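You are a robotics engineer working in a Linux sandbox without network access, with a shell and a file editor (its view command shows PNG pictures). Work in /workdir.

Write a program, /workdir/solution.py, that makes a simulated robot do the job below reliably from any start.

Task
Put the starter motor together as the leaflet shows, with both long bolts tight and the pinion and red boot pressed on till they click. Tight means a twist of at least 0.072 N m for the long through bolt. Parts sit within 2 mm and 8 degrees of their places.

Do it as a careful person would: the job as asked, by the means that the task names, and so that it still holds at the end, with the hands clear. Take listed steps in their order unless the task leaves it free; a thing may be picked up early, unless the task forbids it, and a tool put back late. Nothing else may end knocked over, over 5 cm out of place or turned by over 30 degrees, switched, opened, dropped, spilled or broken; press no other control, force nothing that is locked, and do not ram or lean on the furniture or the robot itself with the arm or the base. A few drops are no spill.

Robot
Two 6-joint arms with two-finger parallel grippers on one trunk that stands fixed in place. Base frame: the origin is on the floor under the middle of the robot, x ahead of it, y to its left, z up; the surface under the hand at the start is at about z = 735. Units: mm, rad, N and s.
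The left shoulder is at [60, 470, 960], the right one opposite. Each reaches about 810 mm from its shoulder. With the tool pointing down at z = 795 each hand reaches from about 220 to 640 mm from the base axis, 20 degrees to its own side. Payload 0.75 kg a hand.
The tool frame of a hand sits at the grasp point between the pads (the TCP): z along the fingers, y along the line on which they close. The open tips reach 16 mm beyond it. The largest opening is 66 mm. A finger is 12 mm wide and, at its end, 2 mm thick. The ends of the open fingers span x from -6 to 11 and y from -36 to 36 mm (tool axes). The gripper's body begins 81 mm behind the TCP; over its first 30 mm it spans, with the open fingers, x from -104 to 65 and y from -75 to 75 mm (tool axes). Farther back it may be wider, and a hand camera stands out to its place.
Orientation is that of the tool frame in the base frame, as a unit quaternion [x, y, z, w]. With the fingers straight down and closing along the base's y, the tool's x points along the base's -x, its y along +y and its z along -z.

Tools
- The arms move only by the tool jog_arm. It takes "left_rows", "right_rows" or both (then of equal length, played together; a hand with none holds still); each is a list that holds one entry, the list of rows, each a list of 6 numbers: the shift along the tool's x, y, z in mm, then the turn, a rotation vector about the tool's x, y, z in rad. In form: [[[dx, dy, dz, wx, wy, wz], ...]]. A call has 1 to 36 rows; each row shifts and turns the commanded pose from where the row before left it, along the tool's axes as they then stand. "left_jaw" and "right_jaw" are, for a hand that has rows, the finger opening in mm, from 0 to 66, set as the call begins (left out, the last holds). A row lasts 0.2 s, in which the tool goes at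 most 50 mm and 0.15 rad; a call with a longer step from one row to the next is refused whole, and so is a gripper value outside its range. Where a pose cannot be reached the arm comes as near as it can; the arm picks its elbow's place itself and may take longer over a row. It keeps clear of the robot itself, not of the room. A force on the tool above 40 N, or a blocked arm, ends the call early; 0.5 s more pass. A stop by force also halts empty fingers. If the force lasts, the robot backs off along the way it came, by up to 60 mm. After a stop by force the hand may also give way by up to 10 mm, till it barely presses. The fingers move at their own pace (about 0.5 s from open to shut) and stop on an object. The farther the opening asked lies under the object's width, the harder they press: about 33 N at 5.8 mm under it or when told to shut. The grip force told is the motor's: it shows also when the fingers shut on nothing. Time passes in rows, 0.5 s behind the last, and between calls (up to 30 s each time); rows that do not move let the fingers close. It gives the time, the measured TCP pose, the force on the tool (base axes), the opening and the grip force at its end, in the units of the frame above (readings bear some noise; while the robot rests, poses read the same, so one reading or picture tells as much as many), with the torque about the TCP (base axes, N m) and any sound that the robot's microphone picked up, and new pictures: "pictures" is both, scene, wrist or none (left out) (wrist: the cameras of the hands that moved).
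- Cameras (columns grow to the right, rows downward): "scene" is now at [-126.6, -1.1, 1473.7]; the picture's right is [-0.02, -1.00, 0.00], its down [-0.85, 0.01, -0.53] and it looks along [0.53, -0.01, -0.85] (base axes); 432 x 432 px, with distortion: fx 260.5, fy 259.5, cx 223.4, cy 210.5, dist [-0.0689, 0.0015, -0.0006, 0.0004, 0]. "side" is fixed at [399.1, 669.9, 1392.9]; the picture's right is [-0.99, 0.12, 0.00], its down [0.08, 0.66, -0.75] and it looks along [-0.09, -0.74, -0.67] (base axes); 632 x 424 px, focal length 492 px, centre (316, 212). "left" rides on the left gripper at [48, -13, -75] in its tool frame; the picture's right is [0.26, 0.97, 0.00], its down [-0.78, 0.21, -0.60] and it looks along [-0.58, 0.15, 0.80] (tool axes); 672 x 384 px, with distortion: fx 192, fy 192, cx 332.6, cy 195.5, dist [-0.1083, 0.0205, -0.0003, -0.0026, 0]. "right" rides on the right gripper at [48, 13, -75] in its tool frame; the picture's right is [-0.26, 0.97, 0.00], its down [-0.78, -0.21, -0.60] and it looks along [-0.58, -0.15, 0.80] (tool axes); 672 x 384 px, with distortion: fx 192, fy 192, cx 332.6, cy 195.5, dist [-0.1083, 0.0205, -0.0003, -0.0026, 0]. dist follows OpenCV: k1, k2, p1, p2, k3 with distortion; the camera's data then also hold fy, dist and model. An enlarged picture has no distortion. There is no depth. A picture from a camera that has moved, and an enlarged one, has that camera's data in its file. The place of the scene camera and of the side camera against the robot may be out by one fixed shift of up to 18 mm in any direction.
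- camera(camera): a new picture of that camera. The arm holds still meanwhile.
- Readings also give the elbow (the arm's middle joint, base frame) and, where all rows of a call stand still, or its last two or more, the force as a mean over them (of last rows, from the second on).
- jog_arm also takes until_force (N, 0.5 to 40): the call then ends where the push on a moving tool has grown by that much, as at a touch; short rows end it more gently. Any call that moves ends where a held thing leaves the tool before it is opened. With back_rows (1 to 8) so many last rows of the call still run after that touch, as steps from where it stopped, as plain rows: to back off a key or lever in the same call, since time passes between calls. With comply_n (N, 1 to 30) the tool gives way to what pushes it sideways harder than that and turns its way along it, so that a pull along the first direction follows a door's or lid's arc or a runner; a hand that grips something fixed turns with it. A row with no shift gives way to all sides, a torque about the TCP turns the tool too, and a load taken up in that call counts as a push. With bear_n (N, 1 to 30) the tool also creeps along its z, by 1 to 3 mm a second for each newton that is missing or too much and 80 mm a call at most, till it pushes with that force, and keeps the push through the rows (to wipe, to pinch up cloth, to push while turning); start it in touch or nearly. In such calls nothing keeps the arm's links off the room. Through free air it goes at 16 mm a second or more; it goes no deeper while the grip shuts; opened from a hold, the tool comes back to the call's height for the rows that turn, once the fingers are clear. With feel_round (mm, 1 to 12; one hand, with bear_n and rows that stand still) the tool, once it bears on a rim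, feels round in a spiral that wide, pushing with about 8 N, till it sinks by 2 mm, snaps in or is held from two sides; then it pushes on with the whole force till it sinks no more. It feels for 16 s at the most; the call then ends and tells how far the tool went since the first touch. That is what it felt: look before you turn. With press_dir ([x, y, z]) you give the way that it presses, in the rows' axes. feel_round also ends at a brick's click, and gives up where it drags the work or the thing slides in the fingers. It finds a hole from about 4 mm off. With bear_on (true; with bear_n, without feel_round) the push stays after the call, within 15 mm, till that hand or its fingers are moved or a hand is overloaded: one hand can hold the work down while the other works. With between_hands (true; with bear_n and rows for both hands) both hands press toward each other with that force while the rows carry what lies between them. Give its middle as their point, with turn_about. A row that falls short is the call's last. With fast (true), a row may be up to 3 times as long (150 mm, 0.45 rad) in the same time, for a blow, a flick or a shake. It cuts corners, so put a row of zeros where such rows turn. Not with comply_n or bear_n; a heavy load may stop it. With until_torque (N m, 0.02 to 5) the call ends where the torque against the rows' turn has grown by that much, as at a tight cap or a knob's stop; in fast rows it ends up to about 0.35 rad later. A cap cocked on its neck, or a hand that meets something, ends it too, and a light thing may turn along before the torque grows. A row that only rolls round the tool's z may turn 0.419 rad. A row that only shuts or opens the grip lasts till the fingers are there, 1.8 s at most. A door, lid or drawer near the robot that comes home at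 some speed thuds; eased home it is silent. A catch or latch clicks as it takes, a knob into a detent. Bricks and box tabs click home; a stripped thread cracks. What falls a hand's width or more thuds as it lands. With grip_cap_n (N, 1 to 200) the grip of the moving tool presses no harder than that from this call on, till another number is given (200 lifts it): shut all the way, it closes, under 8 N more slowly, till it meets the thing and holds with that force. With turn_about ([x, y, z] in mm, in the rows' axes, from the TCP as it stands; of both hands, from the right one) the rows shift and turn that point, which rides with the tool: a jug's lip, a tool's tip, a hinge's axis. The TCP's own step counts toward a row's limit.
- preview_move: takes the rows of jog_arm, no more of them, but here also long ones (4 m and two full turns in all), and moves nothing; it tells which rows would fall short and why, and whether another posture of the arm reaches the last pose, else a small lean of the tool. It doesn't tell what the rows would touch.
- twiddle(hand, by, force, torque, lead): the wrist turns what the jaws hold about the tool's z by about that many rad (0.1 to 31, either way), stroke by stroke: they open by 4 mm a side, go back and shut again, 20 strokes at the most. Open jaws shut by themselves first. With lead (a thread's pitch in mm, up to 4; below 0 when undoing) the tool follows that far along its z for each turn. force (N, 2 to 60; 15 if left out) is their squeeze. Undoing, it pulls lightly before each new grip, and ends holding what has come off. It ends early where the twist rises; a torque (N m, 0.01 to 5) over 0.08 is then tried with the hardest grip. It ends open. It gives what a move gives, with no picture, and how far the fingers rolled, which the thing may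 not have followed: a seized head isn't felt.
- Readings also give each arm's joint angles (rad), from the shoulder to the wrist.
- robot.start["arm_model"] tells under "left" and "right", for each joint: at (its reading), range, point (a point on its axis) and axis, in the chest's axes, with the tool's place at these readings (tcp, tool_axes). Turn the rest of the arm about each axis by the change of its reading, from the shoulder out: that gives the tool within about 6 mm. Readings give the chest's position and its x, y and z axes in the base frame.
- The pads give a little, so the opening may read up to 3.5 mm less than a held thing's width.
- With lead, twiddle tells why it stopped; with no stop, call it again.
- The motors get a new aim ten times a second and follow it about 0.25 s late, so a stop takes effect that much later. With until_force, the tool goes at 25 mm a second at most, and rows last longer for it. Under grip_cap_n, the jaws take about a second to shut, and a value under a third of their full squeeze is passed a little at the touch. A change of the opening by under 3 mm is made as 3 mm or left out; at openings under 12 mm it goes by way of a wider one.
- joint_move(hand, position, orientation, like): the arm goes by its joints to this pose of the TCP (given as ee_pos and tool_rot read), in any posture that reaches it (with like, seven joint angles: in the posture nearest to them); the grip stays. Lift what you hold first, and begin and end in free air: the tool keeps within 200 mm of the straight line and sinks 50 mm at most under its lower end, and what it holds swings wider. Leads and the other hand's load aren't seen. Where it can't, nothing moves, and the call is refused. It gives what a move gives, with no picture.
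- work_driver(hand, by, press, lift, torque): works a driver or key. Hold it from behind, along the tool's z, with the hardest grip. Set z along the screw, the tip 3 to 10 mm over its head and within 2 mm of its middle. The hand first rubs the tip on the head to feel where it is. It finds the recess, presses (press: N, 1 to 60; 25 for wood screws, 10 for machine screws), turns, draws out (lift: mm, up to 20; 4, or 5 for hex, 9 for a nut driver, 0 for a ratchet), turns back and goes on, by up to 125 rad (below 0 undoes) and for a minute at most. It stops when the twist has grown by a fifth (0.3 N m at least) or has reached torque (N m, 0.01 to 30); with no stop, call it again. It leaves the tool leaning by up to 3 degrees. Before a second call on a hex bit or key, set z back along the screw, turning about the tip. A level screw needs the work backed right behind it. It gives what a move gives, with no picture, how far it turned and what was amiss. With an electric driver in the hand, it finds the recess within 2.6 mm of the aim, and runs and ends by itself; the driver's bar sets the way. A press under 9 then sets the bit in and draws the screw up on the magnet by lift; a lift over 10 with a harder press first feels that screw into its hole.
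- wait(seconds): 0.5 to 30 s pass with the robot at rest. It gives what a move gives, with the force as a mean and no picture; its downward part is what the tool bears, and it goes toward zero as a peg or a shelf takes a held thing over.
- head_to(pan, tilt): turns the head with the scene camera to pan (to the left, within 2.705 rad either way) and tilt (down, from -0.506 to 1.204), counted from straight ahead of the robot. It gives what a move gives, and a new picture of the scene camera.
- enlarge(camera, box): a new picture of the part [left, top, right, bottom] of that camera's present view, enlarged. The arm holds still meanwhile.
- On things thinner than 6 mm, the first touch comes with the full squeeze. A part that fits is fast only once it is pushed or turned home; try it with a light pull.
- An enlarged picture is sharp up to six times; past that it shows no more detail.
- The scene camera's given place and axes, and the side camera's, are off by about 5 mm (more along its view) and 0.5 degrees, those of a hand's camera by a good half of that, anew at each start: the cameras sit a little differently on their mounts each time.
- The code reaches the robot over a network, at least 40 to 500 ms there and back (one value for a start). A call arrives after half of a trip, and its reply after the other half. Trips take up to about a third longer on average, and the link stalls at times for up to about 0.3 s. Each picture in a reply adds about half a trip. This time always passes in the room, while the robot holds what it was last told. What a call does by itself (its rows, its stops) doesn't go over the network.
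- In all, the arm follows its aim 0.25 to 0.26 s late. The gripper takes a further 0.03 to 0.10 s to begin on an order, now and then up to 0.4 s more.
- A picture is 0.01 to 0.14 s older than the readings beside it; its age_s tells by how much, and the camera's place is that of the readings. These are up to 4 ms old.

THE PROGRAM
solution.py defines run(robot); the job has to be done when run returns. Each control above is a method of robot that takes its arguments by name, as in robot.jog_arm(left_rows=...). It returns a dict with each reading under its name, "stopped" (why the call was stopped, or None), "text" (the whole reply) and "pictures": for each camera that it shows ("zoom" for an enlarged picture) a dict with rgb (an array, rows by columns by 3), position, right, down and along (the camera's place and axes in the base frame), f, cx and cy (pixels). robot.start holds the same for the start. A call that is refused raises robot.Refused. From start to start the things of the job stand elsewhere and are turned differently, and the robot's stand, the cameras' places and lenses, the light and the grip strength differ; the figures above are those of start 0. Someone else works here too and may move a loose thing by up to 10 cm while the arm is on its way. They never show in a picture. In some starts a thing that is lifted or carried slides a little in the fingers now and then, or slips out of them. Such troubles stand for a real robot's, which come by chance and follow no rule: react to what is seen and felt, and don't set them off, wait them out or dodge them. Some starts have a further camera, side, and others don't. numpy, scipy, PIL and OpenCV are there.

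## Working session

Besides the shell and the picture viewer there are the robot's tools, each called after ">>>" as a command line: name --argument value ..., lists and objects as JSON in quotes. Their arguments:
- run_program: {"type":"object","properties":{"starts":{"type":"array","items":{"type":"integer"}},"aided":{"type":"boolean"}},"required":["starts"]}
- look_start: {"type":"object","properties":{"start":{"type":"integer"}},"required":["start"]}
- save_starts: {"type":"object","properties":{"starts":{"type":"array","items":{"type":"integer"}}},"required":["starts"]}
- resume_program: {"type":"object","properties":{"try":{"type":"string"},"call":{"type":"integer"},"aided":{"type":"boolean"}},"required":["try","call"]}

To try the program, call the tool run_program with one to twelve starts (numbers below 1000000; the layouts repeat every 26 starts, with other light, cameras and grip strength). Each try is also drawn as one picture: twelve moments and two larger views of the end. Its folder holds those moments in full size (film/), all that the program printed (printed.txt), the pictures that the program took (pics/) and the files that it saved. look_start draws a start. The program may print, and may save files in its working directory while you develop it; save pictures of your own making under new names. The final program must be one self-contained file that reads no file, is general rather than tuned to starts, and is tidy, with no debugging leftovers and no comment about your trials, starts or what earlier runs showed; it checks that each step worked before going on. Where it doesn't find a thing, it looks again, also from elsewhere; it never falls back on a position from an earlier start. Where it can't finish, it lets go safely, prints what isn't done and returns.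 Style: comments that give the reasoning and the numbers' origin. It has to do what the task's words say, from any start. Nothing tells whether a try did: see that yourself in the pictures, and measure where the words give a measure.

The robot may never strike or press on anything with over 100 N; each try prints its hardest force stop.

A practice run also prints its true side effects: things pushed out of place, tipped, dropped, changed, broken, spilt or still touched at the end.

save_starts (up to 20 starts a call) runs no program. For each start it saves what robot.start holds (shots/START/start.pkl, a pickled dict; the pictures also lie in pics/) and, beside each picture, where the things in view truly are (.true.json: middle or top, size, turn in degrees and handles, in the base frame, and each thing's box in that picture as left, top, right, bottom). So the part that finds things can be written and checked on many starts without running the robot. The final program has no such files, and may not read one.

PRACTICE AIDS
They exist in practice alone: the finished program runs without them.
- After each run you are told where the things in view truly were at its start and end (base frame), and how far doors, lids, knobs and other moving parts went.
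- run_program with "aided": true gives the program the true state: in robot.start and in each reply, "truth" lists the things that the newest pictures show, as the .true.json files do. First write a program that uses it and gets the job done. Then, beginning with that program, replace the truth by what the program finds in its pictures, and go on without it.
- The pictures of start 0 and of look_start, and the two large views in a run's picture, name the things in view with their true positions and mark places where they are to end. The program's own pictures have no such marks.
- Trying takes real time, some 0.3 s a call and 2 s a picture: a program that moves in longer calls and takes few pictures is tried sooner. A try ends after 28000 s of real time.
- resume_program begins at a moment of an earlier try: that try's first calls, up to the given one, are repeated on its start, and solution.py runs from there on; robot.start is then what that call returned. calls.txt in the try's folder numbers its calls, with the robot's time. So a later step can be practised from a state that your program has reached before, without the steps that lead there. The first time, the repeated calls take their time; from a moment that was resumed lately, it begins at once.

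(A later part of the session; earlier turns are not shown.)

```bash
cd /workdir; cat src/n_job.py src/z_run.py
```

```text
# ---------------------------------------------------------------------------
# Turning the bolts with the fingers
# ---------------------------------------------------------------------------

EAR_TOP = 75.0  # the height of the cover's ears, on which the bolts' heads come down
BOLT_SEAT = EAR_TOP - 69.8  # the height of a bolt's foot then
HEAD_ROOM = 16  # the opening with which the fingers pass round a head, clear of the cover's boss
LEAD = 0.8 / (2 * math.pi)  # of an M5 thread, mm per rad
WOUND_BACK = -2.8  # rad; the wrist rolls by 3.05 either way


class Stroke(NamedTuple):
    off_axis: float  # how far from the wrist's axis the head is held
    height: float  # of the fingertips over the ear
    least_width: float  # a grip that reads less is too high on the head
    angle: float
    pace: float  # rad a row
    push: float  # N; without it the motor turns along with the bolt
    twist: float = 0  # N m at which the stroke ends


# The fingertips end 1.5 mm behind the wrist's axis: a head that is held near that axis can be spun
# a long way. A bolt that runs free takes under 0.02 N m.
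SPIN = Stroke(1.2, 1.3, 7.0, -2 * WOUND_BACK, 0.3, 14, 0.04)
TEST = Stroke(2.5, 0.6, 7.65, 0.8, 0.04, 14, 0.04)
# The twist grows by 0.076 N m a rad, so a bolt is tight 0.95 rad past its seat. Fingers that squeeze
# with 33 N slip at about 0.09 N m; while they slip slowly, the bolt creeps on by 0.005 N m a stroke.
WRING = Stroke(3, 0.6, 7.65, 0.72, 0.01, 26)
TIGHT, TWIST_PER_N, CREEP = 0.072, 0.09 / 33, 0.005


class Seat:
    """A hand's place over a bolt: the tool's axes, and the ear's height as the hand has come to know it."""

    def __init__(self, bolt, arm, axes, level):
        self.bolt, self.arm, self.axes, self.level, self.squeeze = bolt, arm, axes, level, 0


class Bolter(Fitter):
    def ear(self, bolt):
        return self.bracket.T @ pose((*bolt.in_motor[:2, 3], EAR_TOP))

    def sight_ear(self, bolt, views, level=None):
        """Where a bolt's ear is, from the motor's top alone. One view tells
        its height poorly, so that is then given as `level`."""
        top, ear = [p for p in self.fitted if p.kind in (COVER, BOLT)], self.ear(bolt)
        solids = [Placed(solid, inv(ear) @ p.T) for p in top for solid in p.kind.solids]
        ear[2, 3] = level or ear[2, 3]
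        fit = fit_edges(solids, ear, views, [2, 2, 0.1 if level else 2, 0.01, 0.01, 0.02], self.room.bodies(top, ear[:3, 3]), 8)
        self.place_motor(fit.T @ inv(self.ear(bolt)) @ self.bracket.T)
        note("ear", BOLT, views[-1], z=bolt.in_motor[2, 3], top=fit.share, change=gap(ear, fit.T))
        return fit.T[:3, 3]

    def reach_over(self, bolt):
        """Bring the arm that stands upright most easily over a bolt, and wind its wrist back;
        on the way it sees the ear from three sides."""
        place = self.ear(bolt)[:3, 3]
        spots = [(arm, tilt, hand_axes(math.atan2(*(place - arm.shoulder)[1::-1]), tilt * DEG))
                 for arm in self.arms for tilt in range(0, 10, 2)]
        arm, _, axes = min(spots, key=lambda s: min(s[0].strain(pose(place, s[2]) @ up(-TIP)), 1e3) + 10 * s[1])
        self.use(arm)
        self.room.travel(arm, arm.within_reach(up(36) @ pose(place, axes) @ up(-TIP)), jaw=HEAD_ROOM)
        self.sight_motor(arm, place)
        arm.go(arm.within_reach(up(15) @ pose(self.ear(bolt)[:3, 3], axes) @ up(-TIP)))
        views = []
        for angle in (1.4, -0.7, WOUND_BACK):
            arm.roll(angle - arm.rolled)
            views.append(arm.look(ball(self.ear(bolt)[:3, 3], 36)))
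        return Seat(bolt, arm, axes @ rot(Z * WOUND_BACK), self.sight_ear(bolt, views)[2])

    def take_head(self, seat, stroke):
        arm, bolt, level = seat.arm, seat.bolt, seat.level
        for _ in range(6):
            view = self.sight_motor(arm, self.ear(bolt)[:3, 3])
            ear = np.r_[self.sight_ear(bolt, [view], level)[:2], seat.level]
            T = pose(ear, seat.axes) @ pose((-stroke.off_axis, 0, -TIP - stroke.height))
            arm.settle(T, Z * TIP, across=0.6, along=0.45, tries=12)
            arm.set_jaw(0, rows=1, grip_cap_n=200)
            note("nip", BOLT, miss=apply(inv(T), apply(arm.tool, Z * TIP)) - Z * TIP, width=arm.width, h=seat.level - level)
            if stroke.least_width < arm.width < 9.5:
                seat.squeeze = arm.squeeze
                return
            # A wider grip is on the ear.
            seat.level += 0.5 if arm.width > 9.5 else -0.3
            arm.set_jaw(HEAD_ROOM, rows=1)
            arm.go(up(2) @ T)
        raise Trouble("the fingers miss the bolt's head")

    def turn(self, seat, stroke):
        """One stroke with a fresh grip. Returns why it ended early, or None."""
        arm, bolt = seat.arm, seat.bolt
        self.take_head(seat, stroke)
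        arm.bear(stroke.push, 2)
        ended, start = None, arm.rolled
        try:
            arm.roll(stroke.angle, stroke.pace, **({"until_torque": stroke.twist} if stroke.twist else {}))
        except Stopped as stop:
            ended = "held" if "torque" in str(stop) else "slipped"
        bolt.in_motor[2, 3] = max(bolt.in_motor[2, 3] - (arm.rolled - start) * LEAD, BOLT_SEAT)
        note("stroke", BOLT, twist=stroke.twist, ended=ended, turned=arm.rolled - start, F=arm.force, width=arm.width, y=bolt.in_motor[1, 3])
        arm.bear(0, 2)
        arm.set_jaw(HEAD_ROOM, rows=1)
        arm.roll(WOUND_BACK - arm.rolled)
        return ended

    def run_down(self, seat):
        """Spin a bolt down till it resists, some seven strokes."""
        if not any(self.turn(seat, SPIN) for _ in range(12)):
            raise Trouble("a bolt does not come down on its seat")

    def draw_on(self, bolt):
        seat = self.reach_over(bolt)
        self.run_down(seat)
        self.room.lift_clear(seat.arm)

    def make_tight(self, bolt):
        """Wring a seated bolt to a third over the mark, for longer the weaker the grip. It then
        has to hold against the mark, or against nearly as much as a weak grip can give."""
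        seat = self.reach_over(bolt)
        for _ in range(3):
            self.run_down(seat)
            if self.turn(seat, TEST) != "held":
                continue
            slips_at = TWIST_PER_N * seat.squeeze
            for _ in range(1 + max(math.ceil((4 / 3 * TIGHT - slips_at) / CREEP), 1)):
                self.turn(seat, WRING)
            proof = TEST._replace(angle=0.3, pace=0.02, twist=round(min(TIGHT, 0.8 * slips_at), 3))
            for _ in range(3):
                if self.turn(seat, proof) == "held":
                    return self.room.lift_clear(seat.arm)
                self.turn(seat, WRING)
        raise Trouble("a bolt does not get tight")


# ---------------------------------------------------------------------------
# The whole job
# ---------------------------------------------------------------------------

PATIENCE = 900  # s after which no further attempt at one step is begun
EASY_STRETCH = 570  # mm from shoulder to wrist; beyond it an upright hand comes to rest 2 mm off in height


class Job(Bolter):
    @property
    def clock(self):
        return max(arm.reply["clock"] for arm in self.arms)

    def stretch(self, T):
        """How far an arm has to stretch to turn the farther bolt of a motor at T."""
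        wrists = apply(T, [(0, y, EAR_TOP + HAND_LENGTH - TIP) for y in (-EAR, EAR)])
        return max(min(np.linalg.norm(wrist - arm.shoulder) for arm in self.arms) for wrist in wrists)

    def set_bracket(self):
        """A bracket that stands too far off for that is set up to 40 mm nearer."""
        bracket = self.bracket
        if bracket.in_motor is not None and self.stretch(bracket.T) < EASY_STRETCH:
            return
        bracket.in_motor = None
        self.locate(bracket)
        if self.home is None:
            self.home, cloud = upright(bracket.T), self.room.cloud([bracket])[:, :2]
            spots = [pose(rot(Z * a * DEG) @ X * d) @ self.home for a in range(120, 241, 15) for d in (10, 20, 30, 40)]
            # Hands work within some 85 mm of the motor's axis.
            spot = min(spots, key=lambda T: self.stretch(T) + max(85 - np.linalg.norm(cloud - T[:2, 3], axis=1).min(), 0))
            plan = Planner(self.room, self.arms, bracket).move(bracket.T, [spot])
            if plan:
                note("plan", BRACKET, cost=plan.cost, arm=plan.arm.side, lean=plan.grasp.lean)
                self.pick(bracket, plan)
                self.put_down(spot)
                self.locate(bracket)
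        bracket.T, bracket.in_motor = upright(bracket.T), np.eye(4)

    def on_motor(self, T):
        return T is not None and np.linalg.norm((T - self.bracket.T)[:2, 3]) < 52

    def fit_part(self, step, part):
        for _ in range(4):
            if not self.hold and self.on_motor(part.T):
                if self.inspect(step, part):
                    return
                if part.kind is RING and part.T is not None:
                    self.centre_ring(step, part)
                    continue
            try:
                if not self.hold:
                    self.fetch(part)
            except Missing:
                # It may be in the motor after all: the next attempt looks there first.
                part.T = self.course(step, 0) if part.T is None else part.T
                raise
            self.insert(step)
            self.let_go()
        raise Trouble(f"the {step.kind.name} does not sit in its place")

    def recover(self, trouble, put_back):
        """After a mishap: take the hands up out of the parts, and see what is still held."""
        hold = self.hold
        if hold:
            hold.arm.set_jaw(0)
            if not hold.grasp.holds(hold.arm.width):
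                hold.part.T = hold.T if hold.part is not self.bracket and self.on_motor(hold.T) else None
                hold.arm.hold = None
        for arm in self.arms:
            if arm.tool[2, 3] < BOARD_Z + 150:
                if not arm.hold:
                    arm.set_jaw(min(arm.width + 8, 66), grip_cap_n=200)
                self.room.lift_clear(arm)
        if isinstance(trouble, Lost):
            self.find_motor()
        # Only a grasp that was chosen for a seat in the motor is of further use.
        if self.hold and (put_back or hold.part is self.bracket or not self.on_motor(hold.target)):
            T = hold.source
            if hold.part is not self.bracket and self.on_motor(T):
                T = pose(Planner(self.room, self.arms, hold.part).free_spots(T[:3, 3])[0]) @ spin(heading(T))
            try:
                self.put_down(T)
            except Trouble:
                self.let_go()

    def persist(self, action, *arguments):
        """Do it, and after a mishap do it again; at every second one, what is held is put back and taken anew."""
        last, began = None, self.clock
        for attempt in range(7):
            if self.clock > began + PATIENCE:
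                break
            try:
                if last:
                    self.recover(last, attempt % 2 == 0)
                return action(*arguments)
            except Trouble as trouble:
                print(f"Setback: {trouble}.")
                note("trouble", None, why=str(trouble))
                last = trouble
        raise last

    def tighten(self):
        """The first bolt is only run down at first, so that the cover is drawn on evenly."""
        first, second = (p for p in self.fitted if p.kind is BOLT)
        # The bolts have lined the cover up.
        for part in (self.guide(STEPS[9]), first, second):
            x, y, z = part.in_motor[:3, 3]
            part.in_motor = pose((0, round(y / EAR) * EAR, z))
        for action, bolt in ((self.draw_on, first), (self.make_tight, second), (self.make_tight, first)):
            self.persist(action, bolt)

    def carry_out(self, step):
        loose = [p for p in self.room.parts if p.kind is step.kind and p.in_motor is None]
        part, clicks = min(loose, key=lambda p: np.inf if p.T is None else -p.centre[1]), self.clicks
        self.persist(self.fit_part, step, part)
        if step.kind in PRESS_POINTS:
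            self.persist(self.press_home, step, part, clicks)

    def tasks(self):
        """The job in the leaflet's order: (what is done, how)."""
        yield "finding the parts", self.get_ready
        yield "setting the end bracket", functools.partial(self.persist, self.set_bracket)
        for step in STEPS:
            if step.kind is PINION:
                yield "tightening the bolts", self.tighten
            yield f"fitting the {step.kind.name}", functools.partial(self.carry_out, step)

    def stand_back(self):
        """Put down what is still held, and take both hands away."""
        for action in (lambda: self.recover(None, True), lambda: self.use(None)):
            try:
                action()
            except Trouble as trouble:
                print(f"The hands may not be clear: {trouble}.")


def run(robot):
    job = Job(robot)
    tasks = list(job.tasks())
    for index, (_, action) in enumerate(tasks):
        try:
            action()
        except (Trouble, robot.Refused) as trouble:
            print(f"Stopped, since {trouble}. Not done: {', '.join(what for what, _ in tasks[index:])}.")
            break
    else:
        print("The starter motor is put together.")
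    job.stand_back()
```

```bash
cd /workdir; cat src/k_steps.py src/l_hands.py
```

```text
# ---------------------------------------------------------------------------
# The leaflet's steps
# ---------------------------------------------------------------------------

class Step(NamedTuple):
    kind: Kind
    seat: tuple  # where its foot belongs, in the bracket's frame
    guide: Kind  # the part that it has to get into or over
    mouth: float  # how high over the seat it gets to the first tight place
    clear: float  # how high over the seat it is clear of all the rest
    inside: float  # below this height it is past the last tight place, and may be let go
    most_lean: float = 48
    cant: float = 0  # degrees; the ring is tipped up so that the finger inside it passes the armature

    @property
    def release(self):
        """A height at which the hand must have room to let go."""
        return self.mouth + 2 if self.cant else min(self.inside - 0.7, 4)


STEPS = [
    Step(BEARING, (0, 0, 8.1), BRACKET, 4.3, 16, 3.0),
    Step(HOLDER, (0, 0, 12.8), BRACKET, 6.2, 12, 4.2),
    Step(BRUSH, (0, BOX, 15.0), HOLDER, 7, 10, 4.8, most_lean=54),
    Step(BRUSH, (0, -BOX, 15.0), HOLDER, 7, 14, 4.8, most_lean=54),
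    Step(ARMATURE, (0, 0, 2.5), BRACKET, 12.6, 26, 3.0),
    Step(RING, (0, 0, 10.4), BRACKET, 8.2, 94, 4.8, most_lean=30, cant=22),
    Step(HOUSING, (0, 0, 13.7), ARMATURE, 34.3, 91, 2.2),
    Step(SHIM, (0, 0, 67), ARMATURE, 35.3, 38, 6.0),
    Step(COVER, (0, 0, 65.2), ARMATURE, 37.1, 40, 2.5),
    Step(BOLT, (0, EAR, 10), COVER, 65.1, 68, 3.0),
    Step(BOLT, (0, -EAR, 10), COVER, 65.1, 70, 3.0),
    Step(PINION, (0, 0, 90), ARMATURE, 12.3, 14, 9.0),
    Step(BOOT, (STUD, 0, 10.1), BRACKET, 12.4, 14, 9.0, most_lean=30)]
# The large and the plain are looked for first, so that the small are not mistaken for bits of them.
SEARCH_ORDER = [BRACKET, COVER, HOUSING, ARMATURE, BOOT, RING, HOLDER, BEARING, SHIM, BOLT, PINION, BRUSH]
SEEN = 0.38  # a part is there if this share of its edges is; true fits give 0.45 to 0.7


# ---------------------------------------------------------------------------
# Keeping track of the parts and the motor
# ---------------------------------------------------------------------------

class Scout:
    def __init__(self, robot):
        self.robot, self.room = robot, Room()
        self.arms = [Arm(robot, side) for side in ("left", "right")]
        self.bracket = self.room.bracket
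        self.room.parts += [Part(step.kind) for step in STEPS]
        self.misses = []  # (kind, place) where a close look did not find it
        self.scene = self.home = None

    @property
    def hold(self):
        return next((arm.hold for arm in self.arms if arm.hold), None)

    def use(self, arm):
        """The other arm makes way; with None, both do."""
        for other in self.arms:
            if other is not arm:
                self.room.park(other)

    def survey(self):
        self.use(None)
        return Survey(overview(self.robot, "scene", self.scene))

    def find_board(self):
        self.use(None)
        for tilt in (0.9, 0.8, 1.0):
            self.scene = View(self.robot.head_to(pan=0.0, tilt=tilt)["pictures"]["scene"])
            survey = self.survey()
            board = survey.board()
            if board.share < SEEN:
                continue
            # The board lies level on the bench and its size is known: that corrects the camera's given place.
            self.room.board = pose([*board.T[:2, 3], BOARD_Z]) @ spin(heading(board.T))
            for view in (self.scene, survey.view):
                view.T = self.room.board @ inv(board.T) @ view.T
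            leaflet = survey.leaflet()
            self.room.walls[1:] = [] if leaflet is None else [Hull(apply(leaflet, LEAFLET.corners), False)]
            self.take_stock(survey)
            if self.bracket.T is not None:
                self.bracket.T, self.bracket.in_motor = upright(self.bracket.T), np.eye(4)
                return
        raise Trouble("the parts board with the end bracket is not in sight")

    def get_ready(self):
        """Calibrate both arms on the bracket; that counts only if it has stayed put meanwhile."""
        self.find_board()
        for arm in self.arms:
            for _ in range(3):
                self.use(arm)
                arm.errors, was = np.zeros(len(ERROR_SPREAD)), self.bracket.T
                calibrated = calibrate(arm, self.room, self.bracket)
                self.find_motor()
                note("calibrated", BRACKET, ok=calibrated, change=gap(was, self.bracket.T))
                if calibrated and np.linalg.norm(gap(was, self.bracket.T)[:2]) < 3:
                    self.place_motor(was)
                    break
            else:
                raise Trouble(f"the {arm.side} hand does not see the bracket")

    # -- loose parts

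    def miss(self, part):
        """It is not where it was thought to be, so it has to be searched for."""
        if part is not self.bracket:
            self.misses.append((part.kind, part.centre))
            part.T = None

    def missed(self, kind, place):
        return sum(k is kind and np.linalg.norm(p - place) < 12 for k, p in self.misses)

    def take_stock(self, survey, only=None):
        """Place the loose parts by a survey, or only this one."""
        room = self.room
        wanted = [only] if only else [p for p in room.parts if p.in_motor is None]
        for part in room.parts:
            if part.T is not None and part not in wanted:
                survey.take(part.body, 2)
        for part in sorted(wanted, key=lambda p: SEARCH_ORDER.index(p.kind)):
            part.T = next((T for score, share, T in survey.candidates(part.kind, room)
                           if score > 0.03 and self.missed(part.kind, apply(T, part.kind.middle)) < 2), None)
            if part.T is not None:
                survey.take(part.body, 2)
        if not only:
            for body in [p.body for p in room.parts if p.T is not None] + [(FIXTURES, room.board), (room.walls, np.eye(4))]:
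                survey.take(body, 6)
            room.clutter = survey.clutter()

    def search(self, part):
        """Look over the bench from the head; failing that, from the hands, which see behind things."""
        self.take_stock(self.survey())
        for x, y in itertools.product((70, -40), (150, -150, 300, 0, -300)):
            if part.T is not None:
                return
            arm = self.look_at(apply(self.room.board, (x, y, 0)), 150, 0)
            view = arm.view_of(self.robot.camera(camera=arm.side)["pictures"][arm.side])
            survey = Survey(overview(self.robot, arm.side, view))
            survey.take(view.near[0], 3)
            self.take_stock(survey, part)

    def look_at(self, point, distance, yaw):
        """Point the hand that does it most easily at a place, and return its arm."""
        usual = [yaw + d for d in (0, -25, 25, -50, 50)], [12, 6, 18, 24, 30, 36, 42, 48]
        unusual = [yaw + d for d in range(0, 360, 30)], [12, 0, 24, 36, 48, -12, -24]
        for (yaws, tilts), farther in itertools.product((usual, unusual), (0, 30, 60)):
            spots = [(*spot, arm) for arm in self.arms
                     for spot in itertools.islice(self.room.viewpoints(arm, point, distance + farther, yaws, tilts), 1)]
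            if spots:
                _, T, arm = min(spots, key=lambda spot: spot[0])
                self.use(arm)
                self.room.travel(arm, T, jaw=66)
                return arm
        raise Trouble("a place is out of both hands' sight")

    def surroundings(self, part):
        return self.room.bodies([part], part.centre)

    def frame(self, part, T, margin):
        """Points to frame what shows of a part at T."""
        points = apply(T, part.kind.outline)
        if part.kind is BOLT and self.room.on_rest(BOLT, T):
            points = apply(T, [Z * 55, Z * BOLT.height])
        return (points[:, None] + margin * CUBE_DIRECTIONS).reshape(-1, 3)

    def locate(self, part):
        """Find out from close by how a loose part lies."""
        for _ in range(6):
            if part.T is None:
                self.search(part)
            if part.T is None:
                break
            top = np.r_[part.centre[:2], apply(part.T, part.kind.outline)[:, 2].max()]
            arm = self.look_at(top, 45, 50 * self.missed(part.kind, part.centre))
            view = arm.look(self.frame(part, part.T, 16))
            fit = recognise(part.kind, part.T, view, self.room, self.surroundings(part), 15)
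            note("locate", part.kind, view, fit)
            if fit.share > SEEN and stands_out(view, (part.kind.solids, fit.T), self.surroundings(part)):
                part.T = fit.T
                return
            self.miss(part)
        raise Missing(f"the {part.kind.name} is not to be found")

    # -- the motor

    @property
    def fitted(self):
        return [p for p in self.room.parts if p.in_motor is not None]

    @property
    def motor(self):
        """The solids of all that is fitted, in the bracket's frame."""
        return [Placed(solid, p.in_motor) for p in self.fitted for solid in p.kind.solids]

    def place_motor(self, T):
        for part in self.fitted:
            part.T = T @ part.in_motor

    def find_motor(self):
        """Look for the motor from the head: first where it was, then up to 110 mm round there."""
        self.use(None)
        for doubt, turn in ((6, 0), (110, 40)):
            frame = zoom_frame(self.scene, ball(self.bracket.centre + 30 * Z, 75 + doubt))
            view = View(self.robot.enlarge(camera="scene", box=frame)["pictures"]["zoom"], self.scene.T)
            guesses = [upright(self.bracket.T) @ spin(a * DEG) for a in range(-turn, turn + 1, 8)]
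            fit = match(self.motor, guesses, view, doubt, [8, 8, 0.3, 0.003, 0.003, 0.1], self.surroundings(self.bracket)[:1], 4)
            note("found", BRACKET, change=gap(self.bracket.T, fit.T), share=fit.share)
            if fit.share > SEEN:
                return self.place_motor(upright(fit.T))
        raise Trouble("the motor is not to be found")

    def sight_motor(self, arm, point, guide=None):
        """Take the motor's place afresh from a picture of what lies round this point of it.
        It stands loose on the board, so any touch may have shifted or turned it."""
        spread = [2, 2, 2, 0.004, 0.004, 0.03]
        for doubt, turn in ((7, 5), (35, 20), (7, 5)):
            view = arm.look(np.vstack([ball(point, 24), ball(self.bracket.centre, 23 + doubt)]))
            view.near += [(arm.hold.part.kind.solids, arm.hold.T)] if arm.hold else []
            hidden = self.room.bodies(self.fitted, point)
            level = pose(self.bracket.T[:3, 3]) @ spin(heading(self.bracket.T))
            fit = fit_edges(self.motor, level, [view], spread, hidden, 5.5)
            guesses = [level @ spin(a * DEG) for a in range(-turn, turn + 1, 5)]
            moved = match(self.motor, guesses, view, doubt, spread, hidden, start=5.5)
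            fit = moved if moved.share > fit.share + 0.02 else fit
            note("motor", BRACKET, view, fit, solids=self.motor, change=gap(self.bracket.T, fit.T))
            if fit.share > SEEN - 0.03:
                point = apply(fit.T @ inv(self.bracket.T), point)
                self.place_motor(fit.T)
                if doubt < 10:
                    if guide not in (None, self.bracket):
                        self.refit(guide, view)
                    return view
            elif doubt > 10:
                break
        raise Lost("the motor is not where it was")

    def refit(self, part, view):
        """A fitted part has some play: the armature leans in its bearing, the others shift and turn."""
        spread = [0.2, 0.2, 0.2, 0.012, 0.012, 0.01] if part.kind is ARMATURE else [0.4, 0.4, 0.1, 0.003, 0.003, 0.02]
        fit = fit_edges(part.kind.solids, part.T, [view], spread, self.surroundings(part), 5.5)
        note("refit", part.kind, view, fit, change=gap(part.T, fit.T))
        if fit.share > SEEN and fit.length > 100:
            part.T, part.in_motor = fit.T, inv(self.bracket.T) @ fit.T


def upright(T):
    """T, standing level on the board."""
    return pose([*T[:2, 3], BOARD_Z]) @ spin(heading(T))


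# ---------------------------------------------------------------------------
# Taking parts up and putting them down
# ---------------------------------------------------------------------------

CARRY_MARGIN = 20  # mm round a carried part, which may slide in the fingers on the way
SQUEEZE = {SHIM: 10, BOOT: 5}  # N, for the thin and the soft; all else gets what the gripper has


class Hold:
    """A part in a hand."""

    def __init__(self, plan, part):
        self.arm, self.grasp, self.target, self.part, self.source = plan.arm, plan.grasp, plan.target, part, part.T
        self.in_tool, self.cant = inv(self.arm.tool) @ part.T, np.eye(4)
        self.felt = np.zeros(3)  # how far it has been felt to lie from where it is seen, in the tool's axes
        # The fingers have drawn it to their middle.
        self.in_tool[1, 3] -= apply(self.in_tool, self.grasp.point)[1]

    @property
    def T(self):
        return self.arm.tool @ self.in_tool

    @property
    def hull(self):
        kind = self.part.kind
        ends = [(kind.radius * math.cos(a), kind.radius * math.sin(a), z)
                for a in np.arange(12) * 30 * DEG for z in (0, kind.height)]
        return Hull(apply(self.in_tool, ends), False)

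    @property
    def uncanted(self):
        return self.T @ inv(self.cant)

    def tool_for(self, T):
        return T @ self.cant @ inv(self.in_tool)

    def lies_lower(self, by):
        """A touch has shown that. One camera errs mostly in depth, so it lies that much farther along the line of sight."""
        sight = self.in_tool[:3, 3] - self.arm.mount[:3, 3]
        step = sight * min(by, 2.5) / max(-self.arm.tool[2, :3] @ sight, 0.6 * np.linalg.norm(sight))
        self.felt, self.in_tool = self.felt + step, pose(step) @ self.in_tool


def standoff(T, part):
    """The shift that takes the fingertips of a tool at T back from a part, and clear of its top."""
    tips = apply(T, (TIP_MIDDLE, 0, TIP))
    return approach(T) * (np.clip(apply(part.T, part.kind.outline)[:, 2].max() - tips[2], 0, 25) + 9)


class Handler(Scout):
    def pick(self, part, plan):
        arm, grasp, kind = plan.arm, plan.grasp, part.kind
        self.use(arm)
        T = part.T @ grasp.T
        back = standoff(T, part)
        self.room.travel(arm, pose(back) @ T, margin=12, jaw=grasp.opening)
        # A last look, from almost where the hand will grip, takes out the arm's own errors.
        view = arm.look(self.frame(part, part.T, 6))
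        fit = match(kind.solids, [part.T], view, 5, [3, 3, 3, 0.01, 0.01, 0.05], self.surroundings(part), start=5.5)
        note("pregrasp", kind, view, fit)
        if fit.share < SEEN:
            self.miss(part)
            raise Trouble(f"the {kind.name} is not where it was")
        part.T = fit.T if kind.fold else nearest_alike(kind, fit.T, part.T)
        T, point = part.T @ grasp.T, apply(inv(grasp.T), grasp.point)
        arm.go(pose(back / 2) @ T)
        arm.go(T)
        arm.settle(T, point, across=0.8, along=0.5, tries=8)
        note("grasp", kind, miss=apply(arm.tool, point) - apply(T, point))
        arm.set_jaw(0, rows=1, grip_cap_n=SQUEEZE.get(kind, 200))
        arm.set_jaw(0)
        note("shut", kind, width=arm.width)
        if not grasp.holds(arm.width):
            part.mishaps.append((arm, T[:3, :3]))
            raise Trouble(f"the fingers shut to {arm.width:.1f} mm on the {kind.name}")
        arm.hold, part.T = Hold(plan, part), None
        self.room.lift_clear(arm)
        self.check_hold()

    def check_hold(self):
        """See how the part sits in the fingers; it may have slid since the last look."""
        hold = self.hold
        arm, kind = hold.arm, hold.part.kind
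        if not hold.grasp.holds(arm.width):
            raise Trouble(f"the {kind.name} has left the fingers")
        # Between flat fingers it can shift along them and swing about the closing line, but little else.
        axes = np.kron(np.eye(2), arm.tool[:3, :3])
        spread = axes @ np.diag(np.square([2, 0.5, 2, 0.02, 0.05, 0.03])) @ axes.T
        # The rubber boot flattens between them, to 0.5 mm more than they read.
        flattened = (1 - (arm.width + 0.5) / hold.grasp.width) * (kind is BOOT)
        shape = pose(axes=np.eye(3) - flattened * np.outer(hold.in_tool[1, :3], hold.in_tool[1, :3]))
        solids = [Placed(solid, shape @ pose(-hold.grasp.point)) for solid in kind.solids]
        T = arm.tool @ pose(-hold.felt) @ hold.in_tool @ pose(hold.grasp.point)
        others = self.room.bodies([hold.part], T[:3, 3])
        view = arm.look(self.frame(hold.part, hold.T, 4))
        fit = match(solids, [T], view, 2.5, spread, others, start=5.5)
        if fit.share < SEEN + 0.04:
            view = arm.look(self.frame(hold.part, hold.T, 12))
            swings = [nudge(T, np.r_[0, 0, 0, axes[:3, 1] * a * DEG]) for a in range(-36, 37, 6)]
            swung = match(solids, swings, view, 11, 4 * spread, others, 4)
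            fit = swung if swung.share > max(SEEN, fit.share + 0.05) else fit
        fit = fit._replace(T=fit.T @ pose(-hold.grasp.point))
        note("hold", kind, view, fit, change=gap(hold.in_tool, pose(hold.felt) @ inv(view.tool) @ fit.T))
        if fit.share < SEEN - 0.08:
            raise Trouble(f"the {kind.name} is not seen in the fingers")
        hold.in_tool = pose(hold.felt) @ inv(view.tool) @ fit.T

    def let_go(self):
        """Take the push off, open a little and leave upward."""
        hold, arm = self.hold, self.hold.arm
        arm.follow([arm.q], free=False)
        hold.part.T, arm.hold = hold.T, None
        arm.set_jaw(min(hold.grasp.width + RELEASE, 66), grip_cap_n=200)
        arm.go(pose(standoff(arm.tool, hold.part)) @ arm.tool)
        arm.go(arm.within_reach(up(12) @ arm.tool))
        # Wide open, the fingers hide least from the camera.
        for opening in (66, 50, 36):
            if opening > arm.width and self.room.clearance(arm.tool, fingers(opening), self.room.cloud()) > 4:
                return arm.set_jaw(opening)

    def put_down(self, T):
        hold, hold.cant = self.hold, np.eye(4)
        self.room.travel(hold.arm, hold.tool_for(up(20) @ T), CARRY_MARGIN)
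        # Even if it is not seen, it is better set down than let fall.
        with contextlib.suppress(Trouble):
            self.check_hold()
        for height in (6, 1, -3):
            hold.arm.go(hold.tool_for(up(height) @ T), free=height > 3)
        self.let_go()
```

```bash
cd /workdir; cat src/m_fit.py; cat dev/helpers.py dev/t7.py dev/x3.py
```

```text
# ---------------------------------------------------------------------------
# Putting a part into the motor
# ---------------------------------------------------------------------------

# A soft arm that presses down also slides away from its shoulder. So a part comes down a little short
# of its hole and slides in. For each try: by how much short, and how far to the side (mm).
TRIES = [(1.1, 0), (1.1, 0), (0.3, 0), (1.9, 0), (1.1, 0.6), (1.1, -0.6), (0, 0), (1.1, 0), (2.5, 0), (0.7, 0)]
AWKWARD = 24  # a plan that costs more than this is weighed against a detour
ROUND_THE_RING = (((0, 0, 0.8), 57.2, None),)
# The fingertips press on the gear beside the hub, and on the boot's top: their opening, and their
# height over the seat. Before they click, the pinion stands 0.7 mm proud and the boot 1.8 mm.
PRESS_POINTS = {PINION: (13, 10.9), BOOT: (0, 19.8)}
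# A push fit takes up to 45 N, and the joints' friction takes up some 7 N more.
# The robot's own force limit ends the last of these pushes.
PUSHES = 14, 21, 27, 32, 36, 46, 52, 58


class Fitter(Handler):
    def guide(self, step):
        return next(p for p in self.fitted if p.kind is step.guide)

    def course(self, step, height):
        """The pose of a step's part at this height over its seat."""
        guide, seat = self.guide(step), np.array(step.seat, float)
        # The guide's mouth may lie off its ideal place; the armature gives way as the part goes down.
        mouth = (*seat[:2], ARMATURE.height if step.guide is ARMATURE else 0)
        off = apply(guide.in_motor, mouth) - mouth
        share = min(max(height, 0) / step.mouth, 1) if step.guide is ARMATURE else 1
        turn = heading(guide.in_motor) if step.guide is HOLDER else 0
        return self.bracket.T @ pose(seat + off * [share, share, 0] + Z * height) @ spin(turn)

    def aim(self, T):
        """The tool pose that puts the held part at T, or at what counts as T, with the least turn."""
        return self.hold.tool_for(nearest_alike(self.hold.part.kind, T, self.hold.uncanted))

    def height(self, step):
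        return apply(inv(self.bracket.T), self.hold.uncanted[:3, 3])[2] - step.seat[2]

    def wish(self, kind):
        """What a grasp has to allow at the seat of the next part of this kind: the arguments of `Planner.move`."""
        step = [s for s in STEPS if s.kind is kind][sum(p.kind is kind for p in self.fitted)]
        seat = up(step.release) @ self.bracket.T @ pose(step.seat)
        return look_alikes(kind, seat), step.clear + 9, step.most_lean, step.cant

    def shift(self, part, detour):
        note("detour", part.kind, cost=detour.cost, arm=detour.arm.side, lean=detour.grasp.lean)
        self.pick(part, detour)
        self.put_down(detour.target)

    def move_aside(self, part, near):
        """Lay a part down near a place, ready for its own turn. Returns whether there was a way."""
        self.locate(part)
        detour = Planner(self.room, self.arms, part).detour(near, *self.wish(part.kind))
        if detour:
            self.shift(part, detour)
        return bool(detour)

    def fetch(self, part):
        """Take the part in a grasp that will do for its seat. If need be, it is first
        laid down another way, or a taller neighbour is moved out of the hand's way."""
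        for _ in range(5):
            self.locate(part)
            planner, wish = Planner(self.room, self.arms, part), self.wish(part.kind)
            plan = planner.move(part.T, *wish)
            detour = (not plan or plan.cost > AWKWARD) and planner.detour((part.centre + self.bracket.centre) / 2, *wish)
            if plan and not (detour and detour.cost + EXTRA_MOVE < plan.cost):
                note("plan", part.kind, cost=plan.cost, arm=plan.arm.side, lean=plan.grasp.lean)
                return self.pick(part, plan)
            if detour:
                self.shift(part, detour)
                continue
            ways = [(p, (p.centre - part.centre) * [1, 1, 0]) for p in self.room.parts
                    if p.in_motor is None and p.T is not None and p is not part]
            ways.sort(key=lambda way: np.linalg.norm(way[1]) - way[0].kind.height)
            if not any(self.move_aside(p, p.centre + 150 * unit(way)) for p, way in ways[:2]
                       if np.linalg.norm(way) < 40 + p.kind.height + p.kind.radius):
                break
        raise Trouble(f"there is no way to take hold of the {part.kind.name}")

    def look_again(self, step, height):
        """See both the held part and the place at this height that it has to pass."""
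        self.check_hold()
        self.sight_motor(self.hold.arm, self.course(step, height)[:3, 3], self.guide(step))

    def insert(self, step):
        hold, arm = self.hold, self.hold.arm
        self.use(arm)
        hold.cant, above = hold.grasp.cant(step.cant), self.course(step, step.clear + 15)
        self.room.travel(arm, arm.within_reach(hold.tool_for(nearest_alike(step.kind, above, hold.target))), CARRY_MARGIN)
        self.look_again(step, step.mouth)
        T = self.aim(self.course(step, step.release))
        if not np.isfinite(arm.strain(T)) or leeway(self.room, T, arm.width, self.room.cloud()) < -2:
            raise Trouble(f"the {step.kind.name} sits badly in the fingers")
        arm.go(self.aim(self.course(step, step.clear + 4)))
        if step.cant:
            return self.hover(step)
        outward, level = unit((hold.T[:3, 3] - arm.shoulder) * [1, 1, 0]), step.mouth
        for short, aside in TRIES:
            shift = pose(aside * np.cross(Z, outward) - short * outward)
            arm.go(self.aim(shift @ self.course(step, level + 4.5)))
            self.look_again(step, level)
            arm.settle(self.aim(shift @ self.course(step, level + 3)), hold.in_tool[:3, 3], across=0.5, along=1.3, tries=5)
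            note("settled", step.kind, off=gap(shift @ self.course(step, level + 3), hold.T)[:3])
            level = self.lower(step, shift @ self.course(step, level))
            if level < step.inside:
                return
            if step.mouth + 0.6 < level < step.mouth + 4 and np.linalg.norm(hold.felt) < 2:
                hold.lies_lower(level - step.mouth - 0.2)
                level = self.height(step)
        raise Trouble(f"the {step.kind.name} does not go in")

    def lower(self, step, first):
        """Go down by way of the pose `first`, in short moves that keep the push under 8 N,
        until the part goes no farther. Returns the height reached."""
        arm = self.hold.arm
        way = arm.line(self.aim(first))
        while True:
            height = self.height(step)
            arm.follow(way + arm.line(self.aim(self.course(step, max(height - 6.5, -3))), *way[-1:]), free=False)
            way = []
            note("lower", step.kind, h=self.height(step), off=gap(self.course(step, self.height(step)), self.hold.T)[:2], F=arm.force)
            if self.height(step) > height - 0.8 or self.height(step) < 1:
                return self.height(step)

    def hover(self, step):
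        """A finger inside the ring cannot pass the spigot: the ring is let go just above it."""
        hold, arm = self.hold, self.hold.arm
        for height in (step.mouth + 30, step.mouth + 7):
            arm.go(self.aim(self.course(step, height)))
            self.look_again(step, step.mouth)
        spigot = apply(self.bracket.T, BRACKET.cloud)
        for height in np.arange(step.mouth + 0.5, step.mouth + 7, 0.5):
            T = self.aim(self.course(step, height))
            if self.room.clearance(T, fingers(arm.width), spigot) > 1.5:
                break
        arm.settle(T, apply(hold.in_tool, hold.grasp.point), across=0.4, along=0.7, tries=10)
        note("settled", step.kind, off=gap(self.course(step, height), hold.uncanted)[:3], h=height)

    def centre_ring(self, step, ring):
        """A ring that hangs on the spigot lies off centre, and by 3 mm off its outer side dips below the
        flange. One finger scoops that side up and in; then both close round the ring to just its width."""
        seat, cloud = self.course(step, 0), self.room.cloud([ring])
        off = (ring.centre - seat[:3, 3]) * [1, 1, 0]
        way, beyond = unit(off), np.clip(np.linalg.norm(off) - 2, 0, 4)
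        across = np.cross(Z, way)

        def scoop(T):
            """T, shifted toward the ring and tipped about its far fingertip."""
            far_tip = T[:3, 3] + TIP * T[:3, 2] - 33 * way
            return pose(far_tip + beyond * way, rot(across * beyond / 66)) @ pose(-far_tip) @ T

        choices = [(arm.strain(seat @ g.T) + 25 * ((seat @ g.T)[:3, 1] @ across) ** 2 + g.lean / 5, arm, g)
                   for g in grasps(RING, ROUND_THE_RING) if g.lean <= 36 for arm in self.arms]
        for cost, arm, grasp in sorted(choices, key=lambda choice: choice[0]):
            T = seat @ grasp.T
            if np.isfinite(cost) and all(leeway(self.room, up(1) @ P, 66, cloud) >= 0 for P in (T, scoop(T))):
                break
        else:
            raise Trouble("there is no way to get at the seal ring")
        self.use(arm)
        self.room.travel(arm, up(100) @ T, jaw=66)
        for height in (20, 9):
            self.sight_motor(arm, ring.centre)
            T = self.course(step, 0) @ grasp.T
            arm.go(up(height) @ scoop(T))
        if beyond > 0.5:
            arm.settle(scoop(T), Z * TIP, across=0.7, along=0.6, tries=8)
            arm.go(pose(Z * 0.5 - 2.5 * way) @ T, pace=2, free=False)
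        arm.settle(T, Z * TIP, across=0.6, along=0.5, tries=8)
        note("centre", RING, off=gap(T, arm.tool), lean=grasp.lean, cost=cost, ring=off)
        for opening in (grasp.width, 66):
            # The robot ends the call when the ring drops away from the fingers.
            with contextlib.suppress(Stopped):
                arm.set_jaw(opening)
        self.room.lift_clear(arm)

    def touch_top(self, step, part):
        """Set an arm's fingertips on a part that has to be pressed, and return the arm."""
        opening, level = PRESS_POINTS[step.kind]
        cloud, top = self.room.cloud([part]), pose(self.course(step, level)[:3, 3])
        # The hand leans a little, so that it is the tips' lower corner that bears, 1 mm off the axis.
        leans = [(tilt, pose(axes=hand_axes(yaw * DEG, tilt * DEG)) @ pose((-TIP_MIDDLE - 4 * np.sign(tilt), 0, -TIP)))
                 for yaw in range(0, 360, 15) for tilt in range(-37, 40, 5) if abs(tilt) > 2]
        choices = [(arm.strain(top @ T) + (tilt / 8) ** 2, arm, T) for tilt, T in leans for arm in self.arms]
        for cost, arm, T in sorted(choices, key=lambda choice: choice[0]):
            if np.isfinite(cost) and leeway(self.room, up(-2) @ top @ T, opening, cloud) > 1:
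                break
        else:
            raise Trouble(f"there is no way to get at the {step.kind.name}")
        note("plan", step.kind, cost=cost, arm=arm.side, lean=math.acos(-T[2, 2]) / DEG)
        self.use(arm)
        self.room.travel(arm, up(14) @ top @ T, margin=12, jaw=opening)
        for height in (6, 2):
            self.sight_motor(arm, top[:3, 3], self.guide(step))
            top = pose(self.course(step, level)[:3, 3])
            arm.go(up(height) @ top @ T)
        arm.settle(up(2) @ top @ T, Z * TIP, across=0.6, along=1, tries=8)
        for _ in range(4):
            height = arm.tool[2, 3]
            arm.go(up(height - 4 - (top @ T)[2, 3]) @ top @ T, free=False)
            note("touch", step.kind, off=gap(top @ T, arm.tool), F=arm.force)
            if arm.tool[2, 3] > height - 1:
                break
        return arm

    @property
    def clicks(self):
        return sum(arm.clicks for arm in self.arms)

    def press_home(self, step, part, clicks):
        """Press harder and harder until more than so many clicks have been heard."""
        if self.clicks == clicks:
            arm = self.touch_top(step, part)
            for push in PUSHES:
                with contextlib.suppress(Stopped):
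                    arm.bear(push, 6)
                note("press", step.kind, push=push, F=arm.force, z=arm.tool[2, 3])
                if self.clicks > clicks:
                    break
            arm.bear(0)
            self.room.lift_clear(arm)
        if self.clicks == clicks:
            raise Trouble(f"the {step.kind.name} does not click")
        if not self.inspect(step, part):
            raise Trouble(f"the {step.kind.name} is not in its place")

    def inspect(self, step, part):
        """Whether a part has gone home; a second look, from elsewhere, has the last word.
        If it has not, it keeps the pose in which it is seen, or None."""
        kind, left = step.kind, part.T
        for yaw in (0, 60):
            part.T = nearest_alike(kind, self.course(step, 0), left)
            top = apply(part.T, Z * kind.height)
            near = [arm for arm in self.arms if not yaw and np.linalg.norm(arm.tool[:3, 3] - top) < 70]
            arm = near[0] if near else self.look_at(top, 45, yaw)
            self.sight_motor(arm, part.centre)
            part.T = seated = nearest_alike(kind, self.course(step, 0), left)
            view, others = arm.look(self.frame(part, seated, 9)), self.surroundings(part)
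            # If its guide holds it sideways, its place in the picture tells its height.
            home = fit_edges(kind.solids, seated, [view], [0.4, 0.4, 2, 0.015, 0.015, 0.05], others, 8)
            cocked = [nudge(seated, 0.14 * np.r_[Z * kind.radius, rot(Z * a * DEG) @ X]) for a in range(0, 360, 60)]
            guesses = [left] + cocked + [up(h) @ seated for h in (0, step.inside, step.mouth)]
            free = match(kind.solids, guesses, view, 4 + 0.3 * kind.radius, [3, 3, 2, 0.06, 0.06, 0.06], others, 4, 5.5)
            off, free_off = gap(seated, home.T), gap(seated, free.T)
            note("inspect", kind, view, home, off=off, free=free_off, free_share=free.share)
            elsewhere = np.abs(free_off[:3]).max() > 2 or np.linalg.norm(free_off[3:]) > 5 * DEG
            proud = off[2] > (3.5 if kind in PRESS_POINTS else 1.8)
            if home.share > SEEN - 0.03 and not proud and not (elsewhere and free.share > home.share + 0.08):
                found = inv(self.bracket.T) @ home.T
                part.T, part.in_motor = home.T, pose([*found[:2, 3], step.seat[2]]) @ spin(heading(found))
                return True
        # Once round the armature, the ring can be nowhere else.
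        part.T = free.T if free.share > SEEN - 0.08 * (kind is RING) else None
        return False


# ---- dev helpers
import pickle, time, traceback
np.set_printoptions(precision=2,suppress=True,linewidth=170)
LOG=[]
def slim(r): return {k:v for k,v in r.items() if k not in('pictures','text','truth')}
def pack(pic): return {**pic,'rgb':cv2.imencode('.png',pic['rgb'])[1]}
def save(robot,name='log.pkl',**kw):
    pickle.dump(dict(start=dict(robot.start),log=LOG,**kw),open(name,'wb'))
KINDS={'bracket':BRACKET,'bearing':BEARING,'holder':HOLDER,'brush':BRUSH,'armature':ARMATURE,'ring':RING,'housing':HOUSING,'shim':SHIM,'cover':COVER,'bolt':BOLT,'pinion':PINION,'boot':BOOT}
def truth_parts(truth):
    out=[]
    for t in truth:
        k=KINDS.get(t['name'].split()[-1])
        if k:
            p=Part(k); p.T=pose(t['centre'])@spin((t['yaw']+90)*DEG)@pose(-k.middle); p.truth=t
            if k is BRACKET: p.T=pose([*t['centre'][:2],745])@spin((t['yaw']+90)*DEG)
            out.append(p)
    return out
def odd(t): return [l for l in t.split('\n') if not l.startswith(('left','right','clock','chest','head','stops so far'))]
ROBOT=[None]; EVENTS=[]
class Recorder:
    def __init__(s,robot): s._r=robot; s.start=robot.start; s.Refused=robot.Refused; s.n=0; s.clock=0; s.limit=1800; ROBOT[0]=s
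    def __getattr__(s,name):
        f=getattr(s._r,name)
        def call(**k):
            if s.n>s.limit: raise RuntimeError('call limit')
            r=f(**k); s.n+=1; s.clock=r.get('clock',s.clock)
            if name not in('enlarge','camera','head_to'):
                kk={a:b for a,b in k.items() if 'rows' not in a}
                LOG.append(dict(tag='call',name=name,n=s.n,args=kk,text=r['text'] if name!='jog_arm' or r['stopped'] or 'bear_n' in k or odd(r['text']) else None,reply=slim(r)))
            else:
                s.pic=list(r['pictures'].values())[0]
                try:
                    tr=r.get('truth') or []; tr=tr['things'] if isinstance(tr,dict) else tr
                    if tr: LOG.append(dict(tag='truth',n=s.n,things=[(t['name'].split()[-1],t.get('centre'),t.get('yaw'),t.get('tilt')) for t in tr if t['name'].split()[-1] in KINDS]))
                except Exception: pass
                if k.get('camera')=='scene': LOG.append(dict(tag='tile',n=s.n,pic=pack(s.pic)))
            return r
        return call
def note(what,kind=None,view=None,fit=None,**kw):
    r=ROBOT[0]; e=dict(tag='note',what=what,kind=kind and kind.name,n=r.n,t=r.clock,**kw)
    if 'solids' in e: e['solids']=[(p.kind.name,p.in_motor) for p in JOB[0].fitted]
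    if view is not None:
        if not hasattr(view,'packed'): view.packed=dict(rgb=cv2.imencode('.jpg',view.rgb,[cv2.IMWRITE_JPEG_QUALITY,97,cv2.IMWRITE_JPEG_SAMPLING_FACTOR,cv2.IMWRITE_JPEG_SAMPLING_FACTOR_444])[1],f=view.f[0],fy=view.f[1],cx=view.centre[0],cy=view.centre[1],dist=view.dist)
        e.update(pic=view.packed,cam=view.T,tool=view.tool,w=getattr(view,'width_',None),hand=np.array([h.corners for h in view.near[0][0]][0]))
        j=JOB[0]; e['world']=[(p.kind.name,p.T) for p in j.room.parts if p.T is not None]; e['board']=j.room.board
        e['held']=j.hold and (j.hold.part.kind.name,j.hold.T)
    if fit is not None: e.update(T=fit.T,share=fit.share,length=fit.length)
    if view is None and JOB[0]: e['state']=dump_state(JOB[0])
    LOG.append(e)
JOB=[None]

def dump_state(j):
    A=[dict(errors=a.errors.copy(),mount=a.mount,drift=a.drift.copy(),aim=a.aim,aim_known=a.aim_known,q=a.q,clicks=a.clicks,read=a.read,width=a.width,force=a.force) for a in j.arms]
    h=j.hold
    return dict(arms=A,parts=[{k:v for k,v in vars(p).items() if k!='kind'} for p in j.room.parts],board=j.room.board,walls=[w.corners for w in j.room.walls[1:]],clutter=j.room.clutter,home=j.home,
        scene=j.scene and (j.scene.T,j.scene.f,j.scene.centre,j.scene.dist,j.scene.rgb.shape),
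        hold=h and dict(arm=j.arms.index(h.arm),part=j.room.parts.index(h.part),grasp=tuple(h.grasp),rest={k:v for k,v in vars(h).items() if k not in('arm','part','grasp')}))
def resume_job(robot,run,call):
    """robot: the live one; returns (Recorder, Job) in the state logged at that call"""
    d=pickle.load(open('/workdir/runs/%s/log.pkl'%run,'rb')); now=robot.start
    robot=Recorder(robot); robot.start=d['start']; robot.n=call; job=JOB[0]=Job(robot)
    S=[e['state'] for e in d['log'] if 'state' in e and e['n']==call]
    if not S:
        for a in job.arms: a.take(now); a.lose_aim()
        return robot,job
    S=S[-1]
    for a,s in zip(job.arms,S['arms']): vars(a).update(s)
    for p,s in zip(job.room.parts,S['parts']): vars(p).update(s)
    job.room.board=S['board']; job.room.walls+= [Hull(c,False) for c in S['walls']]; job.room.clutter=S['clutter']; job.home=S.get('home')
    T,f,c,dist,shape=S['scene']; job.scene=View(dict(rgb=np.zeros(shape,np.uint8),f=f[0],fy=f[1],cx=c[0],cy=c[1],dist=dist),T)
    if S['hold']:
        h=S['hold']; H=job.arms[h['arm']].hold=Hold.__new__(Hold); vars(H).update(h['rest'],arm=job.arms[h['arm']],part=job.room.parts[h['part']],grasp=Grasp(*h['grasp']))
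    return robot,job
def go_on(robot,job,first=0):
    try:
        for i,(what,action) in list(enumerate(job.tasks()))[first:]:
            note('begin',None,task=i); action(); save(robot)
        note('end'); print('DONE')
    except Trouble as e: print('GAVE UP',what,e)
    except Exception as e: print(traceback.format_exc()[-500:])
    try: job.stand_back()
    except Exception as e: print(traceback.format_exc()[-300:])
    save(robot); print('cpu %.0f'%time.process_time())
def run(robot):
    robot=Recorder(robot); job=JOB[0]=Job(robot); go_on(robot,job)
def run(robot):
    robot,job=resume_job(robot,'047_start26',345)
    d=pickle.load(open('/workdir/runs/047_start26/log.pkl','rb'))
    now=robot._r.start; robot.n=358
    ring=job.hold.part; ring.T=job.hold.T; job.hold.arm.hold=None
    for a in job.arms: a.take(now); a.lose_aim()
    for p in job.room.parts: p.mishaps=[]
    robot.limit=robot.n+110
    try:
        job.carry_out(STEPS[5]); note('end'); print('DONE')
    except Trouble as e: print('GAVE UP',e)
    except Exception as e: print(traceback.format_exc()[-700:])
    save(robot); print('cpu %.0f'%time.process_time())
```

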